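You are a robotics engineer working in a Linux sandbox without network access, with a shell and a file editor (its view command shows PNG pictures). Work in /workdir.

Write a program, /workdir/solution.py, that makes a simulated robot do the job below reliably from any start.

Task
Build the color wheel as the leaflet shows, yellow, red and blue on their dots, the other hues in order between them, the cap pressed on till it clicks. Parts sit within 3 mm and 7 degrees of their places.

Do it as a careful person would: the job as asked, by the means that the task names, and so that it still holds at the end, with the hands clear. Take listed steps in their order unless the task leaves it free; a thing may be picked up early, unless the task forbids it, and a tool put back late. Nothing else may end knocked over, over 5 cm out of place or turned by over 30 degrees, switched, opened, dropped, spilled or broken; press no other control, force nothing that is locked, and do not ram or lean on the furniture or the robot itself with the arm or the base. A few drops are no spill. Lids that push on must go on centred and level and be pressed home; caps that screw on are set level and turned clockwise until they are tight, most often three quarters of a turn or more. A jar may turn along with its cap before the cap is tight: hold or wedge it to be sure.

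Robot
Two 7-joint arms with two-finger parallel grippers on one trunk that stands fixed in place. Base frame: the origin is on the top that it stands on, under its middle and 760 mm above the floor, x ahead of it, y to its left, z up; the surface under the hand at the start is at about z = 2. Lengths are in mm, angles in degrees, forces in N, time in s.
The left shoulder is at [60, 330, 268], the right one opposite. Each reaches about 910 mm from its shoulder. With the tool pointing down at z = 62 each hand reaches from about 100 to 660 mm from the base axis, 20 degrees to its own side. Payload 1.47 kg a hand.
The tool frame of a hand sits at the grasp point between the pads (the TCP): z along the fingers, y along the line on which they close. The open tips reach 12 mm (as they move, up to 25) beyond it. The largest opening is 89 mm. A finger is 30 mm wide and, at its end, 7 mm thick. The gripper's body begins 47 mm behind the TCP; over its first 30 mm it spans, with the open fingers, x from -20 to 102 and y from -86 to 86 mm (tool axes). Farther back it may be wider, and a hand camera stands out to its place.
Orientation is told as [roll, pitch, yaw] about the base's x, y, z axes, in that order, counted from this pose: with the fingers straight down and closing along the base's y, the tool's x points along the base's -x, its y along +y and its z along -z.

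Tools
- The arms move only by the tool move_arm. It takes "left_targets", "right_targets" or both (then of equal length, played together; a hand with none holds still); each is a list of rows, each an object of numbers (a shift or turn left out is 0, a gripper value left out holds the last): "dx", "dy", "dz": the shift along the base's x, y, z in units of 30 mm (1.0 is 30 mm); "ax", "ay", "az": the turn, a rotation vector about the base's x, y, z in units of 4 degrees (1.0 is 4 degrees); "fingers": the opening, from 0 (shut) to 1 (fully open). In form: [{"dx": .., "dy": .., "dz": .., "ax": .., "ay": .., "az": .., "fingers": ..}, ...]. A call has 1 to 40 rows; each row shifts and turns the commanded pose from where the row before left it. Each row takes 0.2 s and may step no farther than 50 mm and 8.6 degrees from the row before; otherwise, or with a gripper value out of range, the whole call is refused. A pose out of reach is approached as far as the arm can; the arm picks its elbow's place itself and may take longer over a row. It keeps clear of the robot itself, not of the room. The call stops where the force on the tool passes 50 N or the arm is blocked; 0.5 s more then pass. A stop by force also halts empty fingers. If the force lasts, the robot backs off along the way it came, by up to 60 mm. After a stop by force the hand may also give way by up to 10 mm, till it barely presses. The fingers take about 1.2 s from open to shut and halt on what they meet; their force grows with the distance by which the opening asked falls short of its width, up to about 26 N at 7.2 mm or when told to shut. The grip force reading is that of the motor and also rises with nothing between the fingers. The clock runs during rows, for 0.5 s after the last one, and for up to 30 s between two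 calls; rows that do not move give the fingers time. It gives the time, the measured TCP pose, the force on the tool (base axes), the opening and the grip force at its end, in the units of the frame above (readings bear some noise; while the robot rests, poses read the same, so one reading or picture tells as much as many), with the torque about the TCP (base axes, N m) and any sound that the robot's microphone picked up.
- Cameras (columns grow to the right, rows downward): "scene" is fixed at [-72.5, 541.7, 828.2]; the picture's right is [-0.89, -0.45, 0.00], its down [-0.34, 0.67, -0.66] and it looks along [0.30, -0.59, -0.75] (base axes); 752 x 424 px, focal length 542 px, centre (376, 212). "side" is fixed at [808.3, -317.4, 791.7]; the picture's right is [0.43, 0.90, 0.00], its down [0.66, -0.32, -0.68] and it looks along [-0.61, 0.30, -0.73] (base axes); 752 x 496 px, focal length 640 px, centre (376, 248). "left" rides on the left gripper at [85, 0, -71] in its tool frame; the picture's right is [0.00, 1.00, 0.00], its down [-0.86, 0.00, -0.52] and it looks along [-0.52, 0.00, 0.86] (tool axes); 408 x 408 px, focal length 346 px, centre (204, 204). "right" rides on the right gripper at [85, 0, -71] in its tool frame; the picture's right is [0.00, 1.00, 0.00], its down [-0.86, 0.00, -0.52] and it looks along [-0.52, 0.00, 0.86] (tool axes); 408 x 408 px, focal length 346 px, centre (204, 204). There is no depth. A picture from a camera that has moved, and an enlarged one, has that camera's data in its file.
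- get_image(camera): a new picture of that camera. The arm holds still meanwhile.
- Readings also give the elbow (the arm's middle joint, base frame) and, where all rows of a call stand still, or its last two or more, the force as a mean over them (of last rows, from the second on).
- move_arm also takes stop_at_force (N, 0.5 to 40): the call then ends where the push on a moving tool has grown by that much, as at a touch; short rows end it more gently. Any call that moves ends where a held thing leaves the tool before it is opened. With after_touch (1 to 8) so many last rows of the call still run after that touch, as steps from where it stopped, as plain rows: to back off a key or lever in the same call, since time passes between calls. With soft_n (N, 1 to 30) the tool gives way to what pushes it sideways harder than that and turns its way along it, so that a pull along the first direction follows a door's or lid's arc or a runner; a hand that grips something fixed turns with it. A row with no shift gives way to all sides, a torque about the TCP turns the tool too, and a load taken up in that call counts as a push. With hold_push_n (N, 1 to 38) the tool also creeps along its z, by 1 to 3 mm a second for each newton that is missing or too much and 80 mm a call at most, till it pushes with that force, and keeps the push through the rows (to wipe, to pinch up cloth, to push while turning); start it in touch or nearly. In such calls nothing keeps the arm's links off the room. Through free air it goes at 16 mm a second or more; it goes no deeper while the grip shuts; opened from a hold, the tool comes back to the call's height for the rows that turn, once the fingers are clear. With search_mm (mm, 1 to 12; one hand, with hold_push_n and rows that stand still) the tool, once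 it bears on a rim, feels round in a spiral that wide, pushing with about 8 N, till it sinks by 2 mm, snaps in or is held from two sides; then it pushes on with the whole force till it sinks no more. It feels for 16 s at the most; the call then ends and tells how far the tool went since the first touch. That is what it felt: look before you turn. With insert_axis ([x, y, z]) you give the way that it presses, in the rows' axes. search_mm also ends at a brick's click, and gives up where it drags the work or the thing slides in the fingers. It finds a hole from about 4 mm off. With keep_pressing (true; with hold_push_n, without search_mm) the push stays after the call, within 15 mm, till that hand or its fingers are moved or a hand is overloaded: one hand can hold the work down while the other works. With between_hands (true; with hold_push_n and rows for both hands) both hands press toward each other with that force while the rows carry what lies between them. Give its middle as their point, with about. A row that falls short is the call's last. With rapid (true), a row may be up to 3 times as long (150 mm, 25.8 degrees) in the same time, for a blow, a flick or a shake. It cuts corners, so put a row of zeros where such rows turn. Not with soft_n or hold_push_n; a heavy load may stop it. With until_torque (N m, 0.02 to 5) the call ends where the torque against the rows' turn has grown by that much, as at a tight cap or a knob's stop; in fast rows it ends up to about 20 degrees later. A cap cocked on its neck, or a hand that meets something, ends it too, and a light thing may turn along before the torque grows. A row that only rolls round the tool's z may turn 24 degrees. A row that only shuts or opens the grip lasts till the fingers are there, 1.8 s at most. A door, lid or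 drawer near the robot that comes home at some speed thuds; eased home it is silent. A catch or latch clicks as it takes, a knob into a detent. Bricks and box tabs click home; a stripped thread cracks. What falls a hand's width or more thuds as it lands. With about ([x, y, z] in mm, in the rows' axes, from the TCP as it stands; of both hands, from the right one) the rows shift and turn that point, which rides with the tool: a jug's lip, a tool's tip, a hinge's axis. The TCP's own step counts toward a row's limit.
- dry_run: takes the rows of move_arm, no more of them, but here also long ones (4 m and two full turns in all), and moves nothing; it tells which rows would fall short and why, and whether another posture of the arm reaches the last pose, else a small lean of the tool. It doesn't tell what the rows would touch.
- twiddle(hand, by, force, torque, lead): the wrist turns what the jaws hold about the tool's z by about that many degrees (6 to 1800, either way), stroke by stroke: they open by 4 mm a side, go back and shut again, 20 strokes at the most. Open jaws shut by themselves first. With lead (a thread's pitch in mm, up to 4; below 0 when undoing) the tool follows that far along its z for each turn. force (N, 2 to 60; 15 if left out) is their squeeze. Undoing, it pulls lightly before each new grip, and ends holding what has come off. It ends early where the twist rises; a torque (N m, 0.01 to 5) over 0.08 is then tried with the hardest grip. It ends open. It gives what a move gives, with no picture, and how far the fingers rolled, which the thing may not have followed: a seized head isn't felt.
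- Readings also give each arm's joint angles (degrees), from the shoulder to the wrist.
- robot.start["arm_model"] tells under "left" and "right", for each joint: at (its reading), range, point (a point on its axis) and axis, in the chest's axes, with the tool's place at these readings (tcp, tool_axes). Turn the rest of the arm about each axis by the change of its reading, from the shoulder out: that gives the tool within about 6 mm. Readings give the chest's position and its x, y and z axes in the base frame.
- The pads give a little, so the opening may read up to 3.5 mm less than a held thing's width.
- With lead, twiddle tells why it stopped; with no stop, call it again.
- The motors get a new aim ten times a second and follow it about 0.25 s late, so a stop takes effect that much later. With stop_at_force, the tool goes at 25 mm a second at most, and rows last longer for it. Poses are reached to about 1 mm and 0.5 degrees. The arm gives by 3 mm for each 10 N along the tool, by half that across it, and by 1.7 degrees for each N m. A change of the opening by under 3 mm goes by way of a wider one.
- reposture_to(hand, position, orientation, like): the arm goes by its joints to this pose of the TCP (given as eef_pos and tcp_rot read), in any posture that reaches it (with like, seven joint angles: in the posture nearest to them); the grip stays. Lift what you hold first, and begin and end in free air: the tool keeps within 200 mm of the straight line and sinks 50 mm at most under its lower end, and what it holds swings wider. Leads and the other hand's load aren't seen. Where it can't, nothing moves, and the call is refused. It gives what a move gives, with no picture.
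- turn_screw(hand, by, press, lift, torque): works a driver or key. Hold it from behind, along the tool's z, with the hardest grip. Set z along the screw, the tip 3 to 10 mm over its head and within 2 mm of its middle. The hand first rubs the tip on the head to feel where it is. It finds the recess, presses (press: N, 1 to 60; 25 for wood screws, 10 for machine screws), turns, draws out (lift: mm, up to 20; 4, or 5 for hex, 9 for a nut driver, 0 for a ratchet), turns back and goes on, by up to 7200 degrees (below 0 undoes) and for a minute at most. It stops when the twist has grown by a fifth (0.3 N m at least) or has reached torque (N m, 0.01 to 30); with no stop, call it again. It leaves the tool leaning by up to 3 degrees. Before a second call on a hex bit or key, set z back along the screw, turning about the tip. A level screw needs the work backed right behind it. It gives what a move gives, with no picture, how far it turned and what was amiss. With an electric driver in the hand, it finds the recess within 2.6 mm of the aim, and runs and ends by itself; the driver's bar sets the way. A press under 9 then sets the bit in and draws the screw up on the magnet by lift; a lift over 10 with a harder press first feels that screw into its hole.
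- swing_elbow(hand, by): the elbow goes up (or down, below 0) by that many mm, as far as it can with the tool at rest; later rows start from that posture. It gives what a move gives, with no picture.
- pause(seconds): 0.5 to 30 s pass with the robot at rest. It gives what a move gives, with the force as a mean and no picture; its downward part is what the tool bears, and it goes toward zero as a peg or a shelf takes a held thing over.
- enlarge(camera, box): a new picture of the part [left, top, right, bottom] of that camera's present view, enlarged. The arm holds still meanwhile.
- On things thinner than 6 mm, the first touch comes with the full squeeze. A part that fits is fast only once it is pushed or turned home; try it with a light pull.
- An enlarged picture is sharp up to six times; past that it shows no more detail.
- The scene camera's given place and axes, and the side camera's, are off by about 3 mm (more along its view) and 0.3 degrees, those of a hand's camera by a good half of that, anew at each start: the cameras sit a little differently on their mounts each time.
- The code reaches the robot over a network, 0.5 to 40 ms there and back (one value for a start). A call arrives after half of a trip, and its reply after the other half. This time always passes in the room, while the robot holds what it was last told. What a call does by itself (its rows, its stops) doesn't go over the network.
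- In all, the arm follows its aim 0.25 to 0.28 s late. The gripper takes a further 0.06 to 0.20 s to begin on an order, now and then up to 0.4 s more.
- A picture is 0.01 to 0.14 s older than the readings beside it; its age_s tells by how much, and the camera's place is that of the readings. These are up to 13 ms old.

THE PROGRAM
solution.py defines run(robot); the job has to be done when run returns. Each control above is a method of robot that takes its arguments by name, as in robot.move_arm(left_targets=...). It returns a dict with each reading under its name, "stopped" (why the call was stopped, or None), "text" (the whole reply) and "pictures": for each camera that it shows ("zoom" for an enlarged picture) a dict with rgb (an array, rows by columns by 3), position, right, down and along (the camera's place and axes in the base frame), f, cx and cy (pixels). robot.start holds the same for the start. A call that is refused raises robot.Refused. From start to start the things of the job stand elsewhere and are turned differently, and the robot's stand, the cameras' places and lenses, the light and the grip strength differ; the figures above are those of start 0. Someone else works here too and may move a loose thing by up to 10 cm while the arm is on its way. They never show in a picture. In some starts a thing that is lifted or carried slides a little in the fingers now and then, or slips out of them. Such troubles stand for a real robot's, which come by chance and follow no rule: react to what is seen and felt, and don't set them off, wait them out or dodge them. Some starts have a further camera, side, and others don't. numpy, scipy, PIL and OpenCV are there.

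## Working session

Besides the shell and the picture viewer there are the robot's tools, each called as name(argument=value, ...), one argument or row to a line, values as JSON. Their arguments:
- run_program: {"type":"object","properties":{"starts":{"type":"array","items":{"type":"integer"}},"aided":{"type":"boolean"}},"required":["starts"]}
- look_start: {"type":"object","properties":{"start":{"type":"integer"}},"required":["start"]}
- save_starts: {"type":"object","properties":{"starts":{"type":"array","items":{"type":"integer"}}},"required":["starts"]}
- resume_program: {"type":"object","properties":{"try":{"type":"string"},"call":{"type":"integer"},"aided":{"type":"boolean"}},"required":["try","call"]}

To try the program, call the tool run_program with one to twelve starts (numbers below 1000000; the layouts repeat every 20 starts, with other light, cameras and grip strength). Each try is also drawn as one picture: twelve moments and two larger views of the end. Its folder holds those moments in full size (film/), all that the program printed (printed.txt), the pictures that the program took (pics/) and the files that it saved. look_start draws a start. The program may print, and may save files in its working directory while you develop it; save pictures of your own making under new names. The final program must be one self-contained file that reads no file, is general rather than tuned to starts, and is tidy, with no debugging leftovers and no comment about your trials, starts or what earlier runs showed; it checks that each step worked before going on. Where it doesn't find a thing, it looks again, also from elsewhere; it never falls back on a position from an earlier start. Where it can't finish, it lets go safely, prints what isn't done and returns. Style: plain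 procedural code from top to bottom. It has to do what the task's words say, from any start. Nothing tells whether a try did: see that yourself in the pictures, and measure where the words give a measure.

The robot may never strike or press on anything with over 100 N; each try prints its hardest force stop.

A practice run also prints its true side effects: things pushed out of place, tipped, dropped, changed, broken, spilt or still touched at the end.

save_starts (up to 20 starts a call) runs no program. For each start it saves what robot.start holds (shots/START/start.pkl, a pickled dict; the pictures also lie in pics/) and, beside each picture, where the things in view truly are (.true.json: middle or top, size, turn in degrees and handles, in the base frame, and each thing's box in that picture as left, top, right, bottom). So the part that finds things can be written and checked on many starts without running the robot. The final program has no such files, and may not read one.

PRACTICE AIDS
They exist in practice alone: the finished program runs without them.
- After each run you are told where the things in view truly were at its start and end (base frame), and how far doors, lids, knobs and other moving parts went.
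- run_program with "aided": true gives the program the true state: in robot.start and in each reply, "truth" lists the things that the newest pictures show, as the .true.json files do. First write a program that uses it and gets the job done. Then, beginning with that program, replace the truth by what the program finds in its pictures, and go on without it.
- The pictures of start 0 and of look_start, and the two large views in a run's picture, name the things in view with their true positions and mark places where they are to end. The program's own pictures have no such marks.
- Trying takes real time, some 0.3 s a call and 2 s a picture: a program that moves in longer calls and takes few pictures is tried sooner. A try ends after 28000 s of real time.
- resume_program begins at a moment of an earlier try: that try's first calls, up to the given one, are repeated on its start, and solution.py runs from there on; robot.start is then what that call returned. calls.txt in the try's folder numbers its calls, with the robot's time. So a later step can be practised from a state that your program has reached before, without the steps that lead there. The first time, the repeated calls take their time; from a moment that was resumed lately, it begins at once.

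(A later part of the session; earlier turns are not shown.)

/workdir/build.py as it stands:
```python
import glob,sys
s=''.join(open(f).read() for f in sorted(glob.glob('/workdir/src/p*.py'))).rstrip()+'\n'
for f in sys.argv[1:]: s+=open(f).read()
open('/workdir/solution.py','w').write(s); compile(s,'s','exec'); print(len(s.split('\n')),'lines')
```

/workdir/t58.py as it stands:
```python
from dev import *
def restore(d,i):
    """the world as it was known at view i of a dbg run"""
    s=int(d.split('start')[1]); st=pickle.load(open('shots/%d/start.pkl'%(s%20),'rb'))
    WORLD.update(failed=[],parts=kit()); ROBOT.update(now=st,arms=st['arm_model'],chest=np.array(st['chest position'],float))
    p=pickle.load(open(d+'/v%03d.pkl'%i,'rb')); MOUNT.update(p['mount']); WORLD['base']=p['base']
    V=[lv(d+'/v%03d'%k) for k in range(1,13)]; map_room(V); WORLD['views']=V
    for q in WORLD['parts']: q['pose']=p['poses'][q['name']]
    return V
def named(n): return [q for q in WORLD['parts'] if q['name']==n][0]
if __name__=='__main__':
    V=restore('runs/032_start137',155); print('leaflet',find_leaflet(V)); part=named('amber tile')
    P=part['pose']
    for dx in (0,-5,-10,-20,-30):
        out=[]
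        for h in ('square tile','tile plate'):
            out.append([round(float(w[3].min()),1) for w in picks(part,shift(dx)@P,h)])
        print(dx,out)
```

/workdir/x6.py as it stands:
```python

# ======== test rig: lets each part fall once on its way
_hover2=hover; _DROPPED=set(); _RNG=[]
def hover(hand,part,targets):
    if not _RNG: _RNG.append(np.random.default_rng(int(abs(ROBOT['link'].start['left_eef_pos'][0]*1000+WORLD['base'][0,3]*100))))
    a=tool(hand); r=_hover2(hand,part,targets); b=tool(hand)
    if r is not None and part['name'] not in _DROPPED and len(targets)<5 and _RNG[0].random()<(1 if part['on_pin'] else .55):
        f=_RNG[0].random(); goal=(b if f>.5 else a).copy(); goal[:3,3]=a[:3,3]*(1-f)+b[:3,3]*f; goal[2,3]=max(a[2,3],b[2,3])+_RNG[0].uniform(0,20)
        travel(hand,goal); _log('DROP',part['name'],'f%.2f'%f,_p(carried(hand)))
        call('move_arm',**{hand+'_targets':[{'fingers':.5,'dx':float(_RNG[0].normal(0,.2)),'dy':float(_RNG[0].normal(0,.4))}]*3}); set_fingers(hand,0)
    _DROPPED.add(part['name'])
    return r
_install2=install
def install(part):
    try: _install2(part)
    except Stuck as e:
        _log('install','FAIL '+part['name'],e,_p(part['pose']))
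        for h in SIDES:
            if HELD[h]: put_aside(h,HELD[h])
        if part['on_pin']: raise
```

run_program(
  starts=[0,1,2,3,4,5,6,8,9,14,17,19],
)

```text
start 0: the program ran to its end; ended at 4992 s after 2473 calls; force stops 0; side effects: none; picture: runs/034_start0/film.png
truly, at the start (base frame, mm): color wheel base middle [222.0, -59.0, 34.0], turned 90.0 degrees; yellow tile middle [267.0, 165.0, 23.0], turned -90.0 degrees; amber tile middle [325.0, 110.0, 21.0], turned -98.0 degrees; orange tile middle [209.0, 220.0, 23.0], turned 90.0 degrees; vermilion tile middle [331.0, 318.0, 17.0], turned 115.0 degrees; red tile middle [190.0, 85.0, 23.0], turned -52.0 degrees; magenta tile middle [340.0, 219.0, 21.0], turned 173.0 degrees; violet tile middle [209.0, 275.0, 23.0], turned -90.0 degrees; indigo tile middle [267.0, 220.0, 21.0], turned -98.0 degrees; blue tile middle [325.0, 165.0, 23.0], turned 80.0 degrees; teal tile middle [209.0, 165.0, 21.0], turned -80.0 degrees; green tile middle [266.0, 73.0, 21.0], turned 126.0 degrees; lime tile middle [267.0, 275.0, 21.0], turned 80.0 degrees; yellow center piece middle [265.0, -313.0, 23.0], turned -90.0 degrees; red center piece middle [323.0, -313.0, 23.0], turned -90.0 degrees; blue center piece middle [202.0, -367.0, 23.0], turned 71.0 degrees
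truly, at the end (base frame, mm): color wheel base middle [223.0, -58.0, 34.0], turned 90.0 degrees; yellow tile middle [156.0, -59.0, 30.0], turned 91.0 degrees; amber tile middle [216.0, 48.0, 18.0], turned -173.0 degrees; orange tile middle [190.0, -1.0, 31.0], turned 30.0 degrees; vermilion tile middle [222.0, 9.0, 30.0], turned 0.0 degrees; red tile middle [197.0, 58.0, 11.0], turned 72.0 degrees; magenta tile middle [281.0, -25.0, 31.0], turned -60.0 degrees; violet tile middle [291.0, -58.0, 33.0], turned -90.0 degrees; indigo tile middle [282.0, -92.0, 31.0], turned -120.0 degrees; blue tile middle [257.0, -116.0, 32.0], turned -151.0 degrees; teal tile middle [241.0, 68.0, 15.0], turned 67.0 degrees; green tile middle [191.0, -116.0, 31.0], turned 150.0 degrees; lime tile middle [165.0, -92.0, 29.0], turned 121.0 degrees; yellow center piece middle [194.0, -58.0, 31.0], turned 90.0 degrees; red center piece middle [237.0, -32.0, 32.0], turned -30.0 degrees; blue center piece middle [238.0, -83.0, 32.0], turned -150.0 degrees
Stopped: the cap could not be put in its place.
Not done: red tile, teal tile, amber tile, cap.

start 1: the program ran to its end; ended at 1838 s after 1177 calls; force stops 0; side effects: none; picture: runs/034_start1/film.png
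truly, at the start (base frame, mm): color wheel base middle [220.0, -19.0, 34.0], turned 102.0 degrees; yellow tile middle [267.0, 265.0, 23.0], turned -90.0 degrees; amber tile middle [325.0, 210.0, 21.0], turned -98.0 degrees; orange tile middle [209.0, 320.0, 23.0], turned 90.0 degrees; vermilion tile middle [336.0, 414.0, 19.0], turned 46.0 degrees; red tile middle [198.0, 207.0, 23.0], turned -109.0 degrees; magenta tile middle [333.0, 355.0, 21.0], turned -2.0 degrees; violet tile middle [198.0, 416.0, 20.0], turned -42.0 degrees; indigo tile middle [267.0, 320.0, 21.0], turned -98.0 degrees; blue tile middle [325.0, 265.0, 23.0], turned 80.0 degrees; teal tile middle [209.0, 265.0, 21.0], turned -80.0 degrees; green tile middle [264.0, 183.0, 23.0], turned -20.0 degrees; lime tile middle [267.0, 375.0, 21.0], turned 80.0 degrees; yellow center piece middle [265.0, -213.0, 23.0], turned -90.0 degrees; red center piece middle [323.0, -213.0, 23.0], turned -90.0 degrees; blue center piece middle [170.0, -232.0, 21.0], turned -47.0 degrees
truly, at the end (base frame, mm): color wheel base middle [219.0, -21.0, 34.0], turned 102.0 degrees; yellow tile middle [154.0, -35.0, 30.0], turned 102.0 degrees; amber tile middle [156.0, -1.0, 29.0], turned 71.0 degrees; orange tile middle [175.0, 28.0, 31.0], turned 42.0 degrees; vermilion tile middle [205.0, 44.0, 30.0], turned 11.0 degrees; red tile middle [240.0, 43.0, 32.0], turned -18.0 degrees; magenta tile middle [269.0, 23.0, 31.0], turned -48.0 degrees; violet tile middle [285.0, -7.0, 33.0], turned -78.0 degrees; indigo tile middle [283.0, -42.0, 31.0], turned -108.0 degrees; blue tile middle [264.0, -71.0, 32.0], turned -139.0 degrees; teal tile middle [233.0, -87.0, 30.0], turned -168.0 degrees; green tile middle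 [199.0, -85.0, 31.0], turned 161.0 degrees; lime tile middle [169.0, -66.0, 29.0], turned 132.0 degrees; yellow center piece middle [190.0, -27.0, 31.0], turned 102.0 degrees; red center piece middle [228.0, 7.0, 32.0], turned -18.0 degrees; blue center piece middle [239.0, -43.0, 32.0], turned -138.0 degrees
The color wheel is built.

start 2: the program ran to its end; ended at 13004 s after 6073 calls; force stops 0; side effects: none; picture: runs/034_start2/film.png
truly, at the start (base frame, mm): color wheel base middle [225.0, 35.0, 34.0], turned 179.0 degrees; yellow tile middle [267.0, 265.0, 23.0], turned -90.0 degrees; amber tile middle [356.0, 171.0, 18.0], turned 0.0 degrees; orange tile middle [209.0, 320.0, 23.0], turned 90.0 degrees; vermilion tile middle [325.0, 375.0, 21.0], turned -80.0 degrees; red tile middle [209.0, 210.0, 23.0], turned -105.0 degrees; magenta tile middle [325.0, 320.0, 21.0], turned -105.0 degrees; violet tile middle [209.0, 375.0, 23.0], turned -90.0 degrees; indigo tile middle [267.0, 320.0, 21.0], turned -98.0 degrees; blue tile middle [325.0, 265.0, 23.0], turned 80.0 degrees; teal tile middle [209.0, 265.0, 21.0], turned -80.0 degrees; green tile middle [267.0, 210.0, 23.0], turned 90.0 degrees; lime tile middle [267.0, 375.0, 21.0], turned 80.0 degrees; yellow center piece middle [266.0, -147.0, 21.0], turned -91.0 degrees; red center piece middle [315.0, -255.0, 23.0], turned 8.0 degrees; blue center piece middle [181.0, -161.0, 23.0], turned 57.0 degrees
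truly, at the end (base frame, mm): color wheel base middle [225.0, 35.0, 34.0], turned 179.0 degrees; yellow tile middle [223.0, -31.0, 32.0], turned 178.0 degrees; amber tile middle [190.0, -22.0, 30.0], turned 148.0 degrees; orange tile middle [166.0, 4.0, 31.0], turned 118.0 degrees; vermilion tile middle [157.0, 36.0, 29.0], turned 89.0 degrees; red tile middle [167.0, 70.0, 31.0], turned 58.0 degrees; magenta tile middle [176.0, 158.0, 11.0], turned -3.0 degrees; violet tile middle [227.0, 102.0, 32.0], turned -2.0 degrees; indigo tile middle [259.0, 92.0, 31.0], turned -32.0 degrees; blue tile middle [283.0, 67.0, 33.0], turned -61.0 degrees; teal tile middle [291.0, 33.0, 31.0], turned -92.0 degrees; green tile middle [282.0, 0.0, 33.0], turned -122.0 degrees; lime tile middle [256.0, -24.0, 31.0], turned -152.0 degrees; yellow center piece middle [224.0, 5.0, 32.0], turned 179.0 degrees; red center piece middle [200.0, 51.0, 31.0], turned 59.0 degrees; blue center piece middle [250.0, 49.0, 32.0], turned -62.0 degrees
Stopped: the pointer could not be put in its place.
Not done: magenta tile, pointer, cap.

start 3: the program ran to its end; ended at 2456 s after 1513 calls; force stops 0; side effects: none; picture: runs/034_start3/film.png
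truly, at the start (base frame, mm): color wheel base middle [267.0, 60.0, 35.0], turned -90.0 degrees; yellow tile middle [267.0, 315.0, 23.0], turned -90.0 degrees; amber tile middle [325.0, 260.0, 21.0], turned -98.0 degrees; orange tile middle [209.0, 370.0, 23.0], turned 90.0 degrees; vermilion tile middle [337.0, 445.0, 21.0], turned 172.0 degrees; red tile middle [163.0, 223.0, 17.0], turned -131.0 degrees; magenta tile middle [325.0, 370.0, 21.0], turned -105.0 degrees; violet tile middle [209.0, 425.0, 23.0], turned -90.0 degrees; indigo tile middle [267.0, 370.0, 21.0], turned -98.0 degrees; blue tile middle [325.0, 315.0, 23.0], turned 80.0 degrees; teal tile middle [202.0, 295.0, 21.0], turned 79.0 degrees; green tile middle [267.0, 260.0, 23.0], turned 90.0 degrees; lime tile middle [267.0, 456.0, 21.0], turned -138.0 degrees; yellow center piece middle [265.0, -163.0, 23.0], turned -90.0 degrees; red center piece middle [323.0, -163.0, 23.0], turned -90.0 degrees; blue center piece middle [207.0, -163.0, 23.0], turned -90.0 degrees
truly, at the end (base frame, mm): color wheel base middle [267.0, 60.0, 35.0], turned -90.0 degrees; yellow tile middle [334.0, 59.0, 33.0], turned -90.0 degrees; amber tile middle [325.0, 27.0, 31.0], turned -120.0 degrees; orange tile middle [300.0, 2.0, 33.0], turned -151.0 degrees; vermilion tile middle [267.0, -7.0, 31.0], turned 179.0 degrees; red tile middle [234.0, 2.0, 33.0], turned 151.0 degrees; magenta tile middle [209.0, 27.0, 31.0], turned 120.0 degrees; violet tile middle [200.0, 60.0, 33.0], turned 89.0 degrees; indigo tile middle [209.0, 93.0, 31.0], turned 60.0 degrees; blue tile middle [234.0, 117.0, 33.0], turned 30.0 degrees; teal tile middle [267.0, 127.0, 31.0], turned 0.0 degrees; green tile middle [300.0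, 118.0, 33.0], turned -30.0 degrees; lime tile middle [326.0, 93.0, 31.0], turned -60.0 degrees; yellow center piece middle [297.0, 59.0, 33.0], turned -90.0 degrees; red center piece middle [252.0, 34.0, 33.0], turned 150.0 degrees; blue center piece middle [252.0, 86.0, 33.0], turned 30.0 degrees
The color wheel is built.

start 4: the program ran to its end; ended at 2772 s after 1542 calls; force stops 0; side effects: none; picture: runs/034_start4/film.png
truly, at the start (base frame, mm): color wheel base middle [266.0, -88.0, 35.0], turned -92.0 degrees; yellow tile middle [267.0, 166.0, 23.0], turned -90.0 degrees; amber tile middle [325.0, 111.0, 21.0], turned -98.0 degrees; orange tile middle [209.0, 221.0, 23.0], turned 90.0 degrees; vermilion tile middle [329.0, 295.0, 21.0], turned -5.0 degrees; red tile middle [216.0, 72.0, 20.0], turned -97.0 degrees; magenta tile middle [325.0, 221.0, 21.0], turned -105.0 degrees; violet tile middle [209.0, 276.0, 23.0], turned -90.0 degrees; indigo tile middle [267.0, 221.0, 21.0], turned -98.0 degrees; blue tile middle [325.0, 165.0, 23.0], turned 80.0 degrees; teal tile middle [209.0, 165.0, 21.0], turned -80.0 degrees; green tile middle [267.0, 111.0, 23.0], turned 90.0 degrees; lime tile middle [267.0, 314.0, 18.0], turned 139.0 degrees; yellow center piece middle [257.0, -354.0, 23.0], turned -88.0 degrees; red center piece middle [320.0, -307.0, 23.0], turned -93.0 degrees; blue center piece middle [191.0, -284.0, 23.0], turned -90.0 degrees
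truly, at the end (base frame, mm): color wheel base middle [265.0, -87.0, 35.0], turned -92.0 degrees; yellow tile middle [261.0, 166.0, 21.0], turned 143.0 degrees; amber tile middle [322.0, -123.0, 31.0], turned -122.0 degrees; orange tile middle [297.0, -147.0, 33.0], turned -152.0 degrees; vermilion tile middle [263.0, -155.0, 31.0], turned 178.0 degrees; red tile middle [230.0, -144.0, 33.0], turned 148.0 degrees; magenta tile middle [206.0, -119.0, 31.0], turned 118.0 degrees; violet tile middle [198.0, -85.0, 33.0], turned 88.0 degrees; indigo tile middle [207.0, -53.0, 31.0], turned 59.0 degrees; blue tile middle [233.0, -29.0, 33.0], turned 28.0 degrees; teal tile middle [267.0, -21.0, 31.0], turned -1.0 degrees; green tile middle [300.0, -30.0, 33.0], turned -32.0 degrees; lime tile middle [324.0, -56.0, 31.0], turned -61.0 degrees; yellow center piece middle [295.0, -89.0, 33.0], turned -92.0 degrees; red center piece middle [249.0, -113.0, 33.0], turned 148.0 degrees; blue center piece middle [251.0, -61.0, 33.0], turned 28.0 degrees
Stopped: the cap could not be put in its place.
Not done: yellow tile, cap.

start 5: the program ran to its end; ended at 1993 s after 1280 calls; force stops 0; side effects: none; picture: runs/034_start5/film.png
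truly, at the start (base frame, mm): color wheel base middle [229.0, 39.0, 34.0], turned 171.0 degrees; yellow tile middle [267.0, 265.0, 23.0], turned -90.0 degrees; amber tile middle [317.0, 184.0, 21.0], turned 95.0 degrees; orange tile middle [209.0, 320.0, 23.0], turned 90.0 degrees; vermilion tile middle [325.0, 375.0, 21.0], turned -80.0 degrees; red tile middle [207.0, 173.0, 20.0], turned -13.0 degrees; magenta tile middle [325.0, 320.0, 21.0], turned -105.0 degrees; violet tile middle [209.0, 375.0, 23.0], turned -90.0 degrees; indigo tile middle [267.0, 320.0, 21.0], turned -98.0 degrees; blue tile middle [333.0, 237.0, 23.0], turned -173.0 degrees; teal tile middle [209.0, 265.0, 21.0], turned -80.0 degrees; green tile middle [267.0, 210.0, 23.0], turned 90.0 degrees; lime tile middle [267.0, 375.0, 21.0], turned 80.0 degrees; yellow center piece middle [265.0, -213.0, 23.0], turned -90.0 degrees; red center piece middle [323.0, -213.0, 23.0], turned -90.0 degrees; blue center piece middle [179.0, -197.0, 23.0], turned 28.0 degrees
truly, at the end (base frame, mm): color wheel base middle [240.0, 264.0, 43.0], turned 41.0 degrees; yellow tile middle [197.0, 314.0, 41.0], turned 41.0 degrees; amber tile middle [249.0, 245.0, 48.0], turned 0.0 degrees; orange tile middle [262.0, 327.0, 41.0], turned -19.0 degrees; vermilion tile middle [291.0, 307.0, 39.0], turned -49.0 degrees; red tile middle [305.0, 276.0, 41.0], turned -79.0 degrees; magenta tile middle [302.0, 242.0, 39.0], turned -109.0 degrees; violet tile middle [284.0, 213.0, 41.0], turned -139.0 degrees; indigo tile middle [252.0, 198.0, 39.0], turned -170.0 degrees; blue tile middle [218.0, 201.0, 41.0], turned 161.0 degrees; teal tile middle [189.0, 220.0, 39.0], turned 129.0 degrees; green tile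 middle [173.0, 252.0, 41.0], turned 100.0 degrees; lime tile middle [176.0, 286.0, 39.0], turned 70.0 degrees; yellow center piece middle [221.0, 286.0, 41.0], turned 41.0 degrees; red center piece middle [269.0, 270.0, 41.0], turned -79.0 degrees; blue center piece middle [229.0, 236.0, 41.0], turned 161.0 degrees
Stopped: the base was not found.
Not done: amber tile, collar, pointer, cap.

start 6: the program ran to its end; ended at 9599 s after 4538 calls; force stops 0; side effects: none; picture: runs/034_start6/film.png
truly, at the start (base frame, mm): color wheel base middle [230.0, 4.0, 34.0], turned -169.0 degrees; yellow tile middle [267.0, 265.0, 23.0], turned -90.0 degrees; amber tile middle [325.0, 210.0, 21.0], turned -98.0 degrees; orange tile middle [209.0, 320.0, 23.0], turned 90.0 degrees; vermilion tile middle [341.0, 413.0, 19.0], turned -86.0 degrees; red tile middle [209.0, 210.0, 23.0], turned -105.0 degrees; magenta tile middle [325.0, 320.0, 21.0], turned -105.0 degrees; violet tile middle [164.0, 385.0, 19.0], turned 75.0 degrees; indigo tile middle [267.0, 320.0, 21.0], turned -98.0 degrees; blue tile middle [325.0, 265.0, 23.0], turned 80.0 degrees; teal tile middle [209.0, 265.0, 21.0], turned -80.0 degrees; green tile middle [267.0, 210.0, 23.0], turned 90.0 degrees; lime tile middle [267.0, 375.0, 21.0], turned 80.0 degrees; yellow center piece middle [265.0, -213.0, 23.0], turned -90.0 degrees; red center piece middle [323.0, -213.0, 23.0], turned -90.0 degrees; blue center piece middle [170.0, -207.0, 20.0], turned 81.0 degrees
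truly, at the end (base frame, mm): color wheel base middle [230.0, 4.0, 34.0], turned -169.0 degrees; yellow tile middle [243.0, -61.0, 32.0], turned -169.0 degrees; amber tile middle [208.0, -60.0, 30.0], turned 161.0 degrees; orange tile middle [179.0, -40.0, 31.0], turned 131.0 degrees; vermilion tile middle [320.0, 299.0, 21.0], turned -79.0 degrees; red tile middle [167.0, 25.0, 31.0], turned 71.0 degrees; magenta tile middle [185.0, 54.0, 30.0], turned 41.0 degrees; violet tile middle [217.0, 69.0, 32.0], turned 11.0 degrees; indigo tile middle [251.0, 67.0, 31.0], turned -19.0 degrees; blue tile middle [280.0, 47.0, 33.0], turned -49.0 degrees; teal tile middle [322.0, 121.0, 13.0], turned 52.0 degrees; green tile middle [292.0, -18.0, 33.0], turned -109.0 degrees; lime tile middle [274.0, -47.0, 31.0], turned -139.0 degrees; yellow center piece middle [235.0, -26.0, 32.0], turned -169.0 degrees; red center piece middle [201.0, 13.0, 31.0], turned 71.0 degrees; blue center piece middle [166.0, -115.0, 12.0], turned 73.0 degrees
Stopped: the pointer could not be put in its place.
Not done: blue center piece, teal tile, vermilion tile, pointer, cap.

start 8: the program ran to its end; ended at 3181 s after 1652 calls; force stops 0; side effects: none; picture: runs/034_start8/film.png
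truly, at the start (base frame, mm): color wheel base middle [263.0, -17.0, 35.0], turned 3.0 degrees; yellow tile middle [267.0, 265.0, 23.0], turned -90.0 degrees; amber tile middle [341.0, 186.0, 21.0], turned -128.0 degrees; orange tile middle [209.0, 320.0, 23.0], turned 90.0 degrees; vermilion tile middle [325.0, 375.0, 21.0], turned -80.0 degrees; red tile middle [209.0, 210.0, 23.0], turned -105.0 degrees; magenta tile middle [325.0, 320.0, 21.0], turned -105.0 degrees; violet tile middle [179.0, 391.0, 23.0], turned -70.0 degrees; indigo tile middle [267.0, 320.0, 21.0], turned -98.0 degrees; blue tile middle [325.0, 265.0, 23.0], turned 80.0 degrees; teal tile middle [209.0, 265.0, 21.0], turned -80.0 degrees; green tile middle [267.0, 210.0, 23.0], turned 90.0 degrees; lime tile middle [267.0, 375.0, 21.0], turned 80.0 degrees; yellow center piece middle [265.0, -213.0, 23.0], turned -90.0 degrees; red center piece middle [326.0, -170.0, 23.0], turned 78.0 degrees; blue center piece middle [207.0, -213.0, 23.0], turned -90.0 degrees
truly, at the end (base frame, mm): color wheel base middle [263.0, -14.0, 35.0], turned 3.0 degrees; yellow tile middle [260.0, 52.0, 33.0], turned 3.0 degrees; amber tile middle [293.0, 46.0, 31.0], turned -27.0 degrees; orange tile middle [319.0, 23.0, 33.0], turned -56.0 degrees; vermilion tile middle [330.0, -11.0, 31.0], turned -86.0 degrees; red tile middle [323.0, -44.0, 33.0], turned -117.0 degrees; magenta tile middle [300.0, -70.0, 31.0], turned -147.0 degrees; violet tile middle [267.0, -81.0, 33.0], turned -177.0 degrees; indigo tile middle [234.0, -74.0, 31.0], turned 153.0 degrees; blue tile middle [208.0, -50.0, 33.0], turned 123.0 degrees; teal tile middle [196.0, -19.0, 31.0], turned 93.0 degrees; green tile middle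 [238.0, 111.0, 13.0], turned 105.0 degrees; lime tile middle [227.0, 42.0, 31.0], turned 33.0 degrees; yellow center piece middle [262.0, 16.0, 33.0], turned 4.0 degrees; red center piece middle [290.0, -27.0, 33.0], turned -117.0 degrees; blue center piece middle [238.0, -31.0, 33.0], turned 123.0 degrees
Stopped: the cap could not be put in its place.
Not done: green tile, cap.

start 9: the program ran to its end; ended at 5012 s after 2242 calls; force stops 0; side effects: none; picture: runs/034_start9/film.png
truly, at the start (base frame, mm): color wheel base middle [240.0, -69.0, 34.0], turned -179.0 degrees; yellow tile middle [267.0, 165.0, 23.0], turned -90.0 degrees; amber tile middle [333.0, 95.0, 21.0], turned 25.0 degrees; orange tile middle [209.0, 220.0, 23.0], turned 90.0 degrees; vermilion tile middle [325.0, 275.0, 21.0], turned -80.0 degrees; red tile middle [209.0, 110.0, 23.0], turned -105.0 degrees; magenta tile middle [325.0, 220.0, 21.0], turned -105.0 degrees; violet tile middle [213.0, 294.0, 23.0], turned 175.0 degrees; indigo tile middle [267.0, 220.0, 21.0], turned -98.0 degrees; blue tile middle [325.0, 165.0, 23.0], turned 80.0 degrees; teal tile middle [209.0, 165.0, 21.0], turned -80.0 degrees; green tile middle [267.0, 110.0, 23.0], turned 90.0 degrees; lime tile middle [267.0, 275.0, 21.0], turned 80.0 degrees; yellow center piece middle [265.0, -290.0, 23.0], turned -94.0 degrees; red center piece middle [322.0, -294.0, 23.0], turned -94.0 degrees; blue center piece middle [179.0, -274.0, 23.0], turned -150.0 degrees
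truly, at the end (base frame, mm): color wheel base middle [240.0, -69.0, 34.0], turned -179.0 degrees; yellow tile middle [241.0, -137.0, 32.0], turned -179.0 degrees; amber tile middle [207.0, -128.0, 30.0], turned 151.0 degrees; orange tile middle [182.0, -103.0, 31.0], turned 121.0 degrees; vermilion tile middle [325.0, 275.0, 21.0], turned -80.0 degrees; red tile middle [209.0, 111.0, 23.0], turned -104.0 degrees; magenta tile middle [177.0, 56.0, 12.0], turned 83.0 degrees; violet tile middle [239.0, -3.0, 32.0], turned 1.0 degrees; indigo tile middle [267.0, 220.0, 21.0], turned -98.0 degrees; blue tile middle [298.0, -35.0, 33.0], turned -59.0 degrees; teal tile middle [271.0, -14.0, 31.0], turned -29.0 degrees; green tile middle [298.0, -102.0, 33.0], turned -119.0 degrees; lime tile middle [274.0, -127.0, 31.0], turned -149.0 degrees; yellow center piece middle [241.0, -100.0, 32.0], turned -179.0 degrees; red center piece middle [175.0, -44.0, 31.0], turned 86.0 degrees; blue center piece middle [265.0, -54.0, 32.0], turned -59.0 degrees
Not done: red center piece, red tile, teal tile, indigo tile, magenta tile, vermilion tile.

start 14: the program ran to its end; ended at 7567 s after 3619 calls; force stops 0; side effects: none; picture: runs/034_start14/film.png
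truly, at the start (base frame, mm): color wheel base middle [220.0, -60.0, 34.0], turned 70.0 degrees; yellow tile middle [267.0, 165.0, 23.0], turned -90.0 degrees; amber tile middle [325.0, 110.0, 21.0], turned -98.0 degrees; orange tile middle [209.0, 220.0, 23.0], turned 90.0 degrees; vermilion tile middle [325.0, 275.0, 21.0], turned -80.0 degrees; red tile middle [209.0, 110.0, 23.0], turned -105.0 degrees; magenta tile middle [325.0, 220.0, 21.0], turned -105.0 degrees; violet tile middle [162.0, 280.0, 18.0], turned 104.0 degrees; indigo tile middle [267.0, 220.0, 21.0], turned -98.0 degrees; blue tile middle [325.0, 165.0, 23.0], turned 80.0 degrees; teal tile middle [209.0, 165.0, 21.0], turned -80.0 degrees; green tile middle [267.0, 110.0, 23.0], turned 90.0 degrees; lime tile middle [267.0, 316.0, 17.0], turned 118.0 degrees; yellow center piece middle [262.0, -274.0, 23.0], turned 92.0 degrees; red center piece middle [328.0, -240.0, 20.0], turned -92.0 degrees; blue center piece middle [169.0, -304.0, 21.0], turned 140.0 degrees
truly, at the end (base frame, mm): color wheel base middle [219.0, -59.0, 34.0], turned 68.0 degrees; yellow tile middle [157.0, -34.0, 30.0], turned 68.0 degrees; amber tile middle [178.0, -6.0, 29.0], turned 38.0 degrees; orange tile middle [210.0, 7.0, 31.0], turned 8.0 degrees; vermilion tile middle [249.0, 143.0, 21.0], turned 10.0 degrees; red tile middle [294.0, 51.0, 13.0], turned -98.0 degrees; magenta tile middle [286.0, -48.0, 31.0], turned -82.0 degrees; violet tile middle [258.0, -2.0, 30.0], turned -139.0 degrees; indigo tile middle [261.0, -111.0, 31.0], turned -142.0 degrees; blue tile middle [239.0, -82.0, 31.0], turned -136.0 degrees; teal tile middle [208.0, -80.0, 32.0], turned 50.0 degrees; green tile middle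 [166.0, -100.0, 31.0], turned 128.0 degrees; lime tile middle [153.0, -68.0, 29.0], turned 99.0 degrees; yellow center piece middle [53.0, -54.0, 12.0], turned -112.0 degrees; red center piece middle [243.0, -40.0, 32.0], turned -52.0 degrees; blue center piece middle [160.0, -316.0, 19.0], turned 144.0 degrees
Stopped: the collar was not found.
Not done: blue center piece, yellow center piece, blue tile, red tile, violet tile, teal tile, vermilion tile, collar, pointer, cap.

start 17: the program ran to its end; ended at 3218 s after 1719 calls; force stops 0; side effects: none; picture: runs/034_start17/film.png
truly, at the start (base frame, mm): color wheel base middle [268.0, -194.0, 35.0], turned -89.0 degrees; yellow tile middle [267.0, 65.0, 23.0], turned -90.0 degrees; amber tile middle [363.0, -31.0, 18.0], turned -107.0 degrees; orange tile middle [209.0, 120.0, 23.0], turned 90.0 degrees; vermilion tile middle [331.0, 192.0, 21.0], turned -96.0 degrees; red tile middle [185.0, -35.0, 17.0], turned -81.0 degrees; magenta tile middle [342.0, 125.0, 21.0], turned 96.0 degrees; violet tile middle [162.0, 182.0, 18.0], turned 75.0 degrees; indigo tile middle [267.0, 120.0, 21.0], turned -98.0 degrees; blue tile middle [325.0, 65.0, 23.0], turned 80.0 degrees; teal tile middle [208.0, 23.0, 21.0], turned -9.0 degrees; green tile middle [290.0, -28.0, 20.0], turned 33.0 degrees; lime tile middle [267.0, 175.0, 21.0], turned 80.0 degrees; yellow center piece middle [268.0, -346.0, 20.0], turned -88.0 degrees; red center piece middle [316.0, -435.0, 23.0], turned 179.0 degrees; blue center piece middle [207.0, -413.0, 23.0], turned -90.0 degrees
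truly, at the end (base frame, mm): color wheel base middle [267.0, -195.0, 35.0], turned -89.0 degrees; yellow tile middle [334.0, -193.0, 33.0], turned -89.0 degrees; amber tile middle [325.0, -228.0, 31.0], turned -119.0 degrees; orange tile middle [302.0, -253.0, 33.0], turned -150.0 degrees; vermilion tile middle [268.0, -262.0, 31.0], turned -179.0 degrees; red tile middle [234.0, -254.0, 33.0], turned 151.0 degrees; magenta tile middle [209.0, -230.0, 31.0], turned 121.0 degrees; violet tile middle [200.0, -196.0, 33.0], turned 91.0 degrees; indigo tile middle [209.0, -162.0, 31.0], turned 61.0 degrees; blue tile middle [334.0, 78.0, 21.0], turned -44.0 degrees; teal tile middle [266.0, -128.0, 31.0], turned 1.0 degrees; green tile middle [300.0, -137.0, 33.0], turned -29.0 degrees; lime tile middle [324.0, -161.0, 31.0], turned -59.0 degrees; yellow center piece middle [297.0, -195.0, 33.0], turned -89.0 degrees; red center piece middle [252.0, -221.0, 33.0], turned 151.0 degrees; blue center piece middle [251.0, -169.0, 33.0], turned 31.0 degrees
Stopped: the pointer could not be put in its place.
Not done: blue tile, pointer, cap.

start 19: the program ran to its end; ended at 2754 s after 1667 calls; force stops 0; side effects: none; picture: runs/034_start19/film.png
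truly, at the start (base frame, mm): color wheel base middle [234.0, -73.0, 34.0], turned 87.0 degrees; yellow tile middle [267.0, 165.0, 23.0], turned -90.0 degrees; amber tile middle [328.0, 94.0, 21.0], turned 87.0 degrees; orange tile middle [165.0, 211.0, 18.0], turned -112.0 degrees; vermilion tile middle [325.0, 275.0, 21.0], turned -80.0 degrees; red tile middle [204.0, 90.0, 23.0], turned 0.0 degrees; magenta tile middle [325.0, 220.0, 21.0], turned -105.0 degrees; violet tile middle [206.0, 293.0, 23.0], turned 26.0 degrees; indigo tile middle [267.0, 220.0, 21.0], turned -98.0 degrees; blue tile middle [325.0, 165.0, 23.0], turned 80.0 degrees; teal tile middle [217.0, 143.0, 21.0], turned 175.0 degrees; green tile middle [267.0, 110.0, 23.0], turned 90.0 degrees; lime tile middle [267.0, 275.0, 21.0], turned 80.0 degrees; yellow center piece middle [268.0, -309.0, 23.0], turned -90.0 degrees; red center piece middle [326.0, -309.0, 23.0], turned -90.0 degrees; blue center piece middle [210.0, -309.0, 23.0], turned -90.0 degrees
truly, at the end (base frame, mm): color wheel base middle [233.0, -73.0, 34.0], turned 87.0 degrees; yellow tile middle [167.0, -70.0, 30.0], turned 86.0 degrees; amber tile middle [177.0, -37.0, 29.0], turned 57.0 degrees; orange tile middle [203.0, -13.0, 31.0], turned 27.0 degrees; vermilion tile middle [236.0, -7.0, 30.0], turned -3.0 degrees; red tile middle [270.0, -17.0, 32.0], turned -33.0 degrees; magenta tile middle [292.0, -43.0, 31.0], turned -63.0 degrees; violet tile middle [300.0, -76.0, 33.0], turned -93.0 degrees; indigo tile middle [290.0, -109.0, 31.0], turned -123.0 degrees; blue tile middle [264.0, -133.0, 32.0], turned -153.0 degrees; teal tile middle [230.0, -140.0, 30.0], turned 177.0 degrees; green tile middle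 [197.0, -129.0, 31.0], turned 147.0 degrees; lime tile middle [138.0, 278.0, 11.0], turned 22.0 degrees; yellow center piece middle [204.0, -72.0, 31.0], turned 87.0 degrees; red center piece middle [249.0, -48.0, 32.0], turned -33.0 degrees; blue center piece middle [247.0, -100.0, 32.0], turned -153.0 degrees
Not done: lime tile.
```

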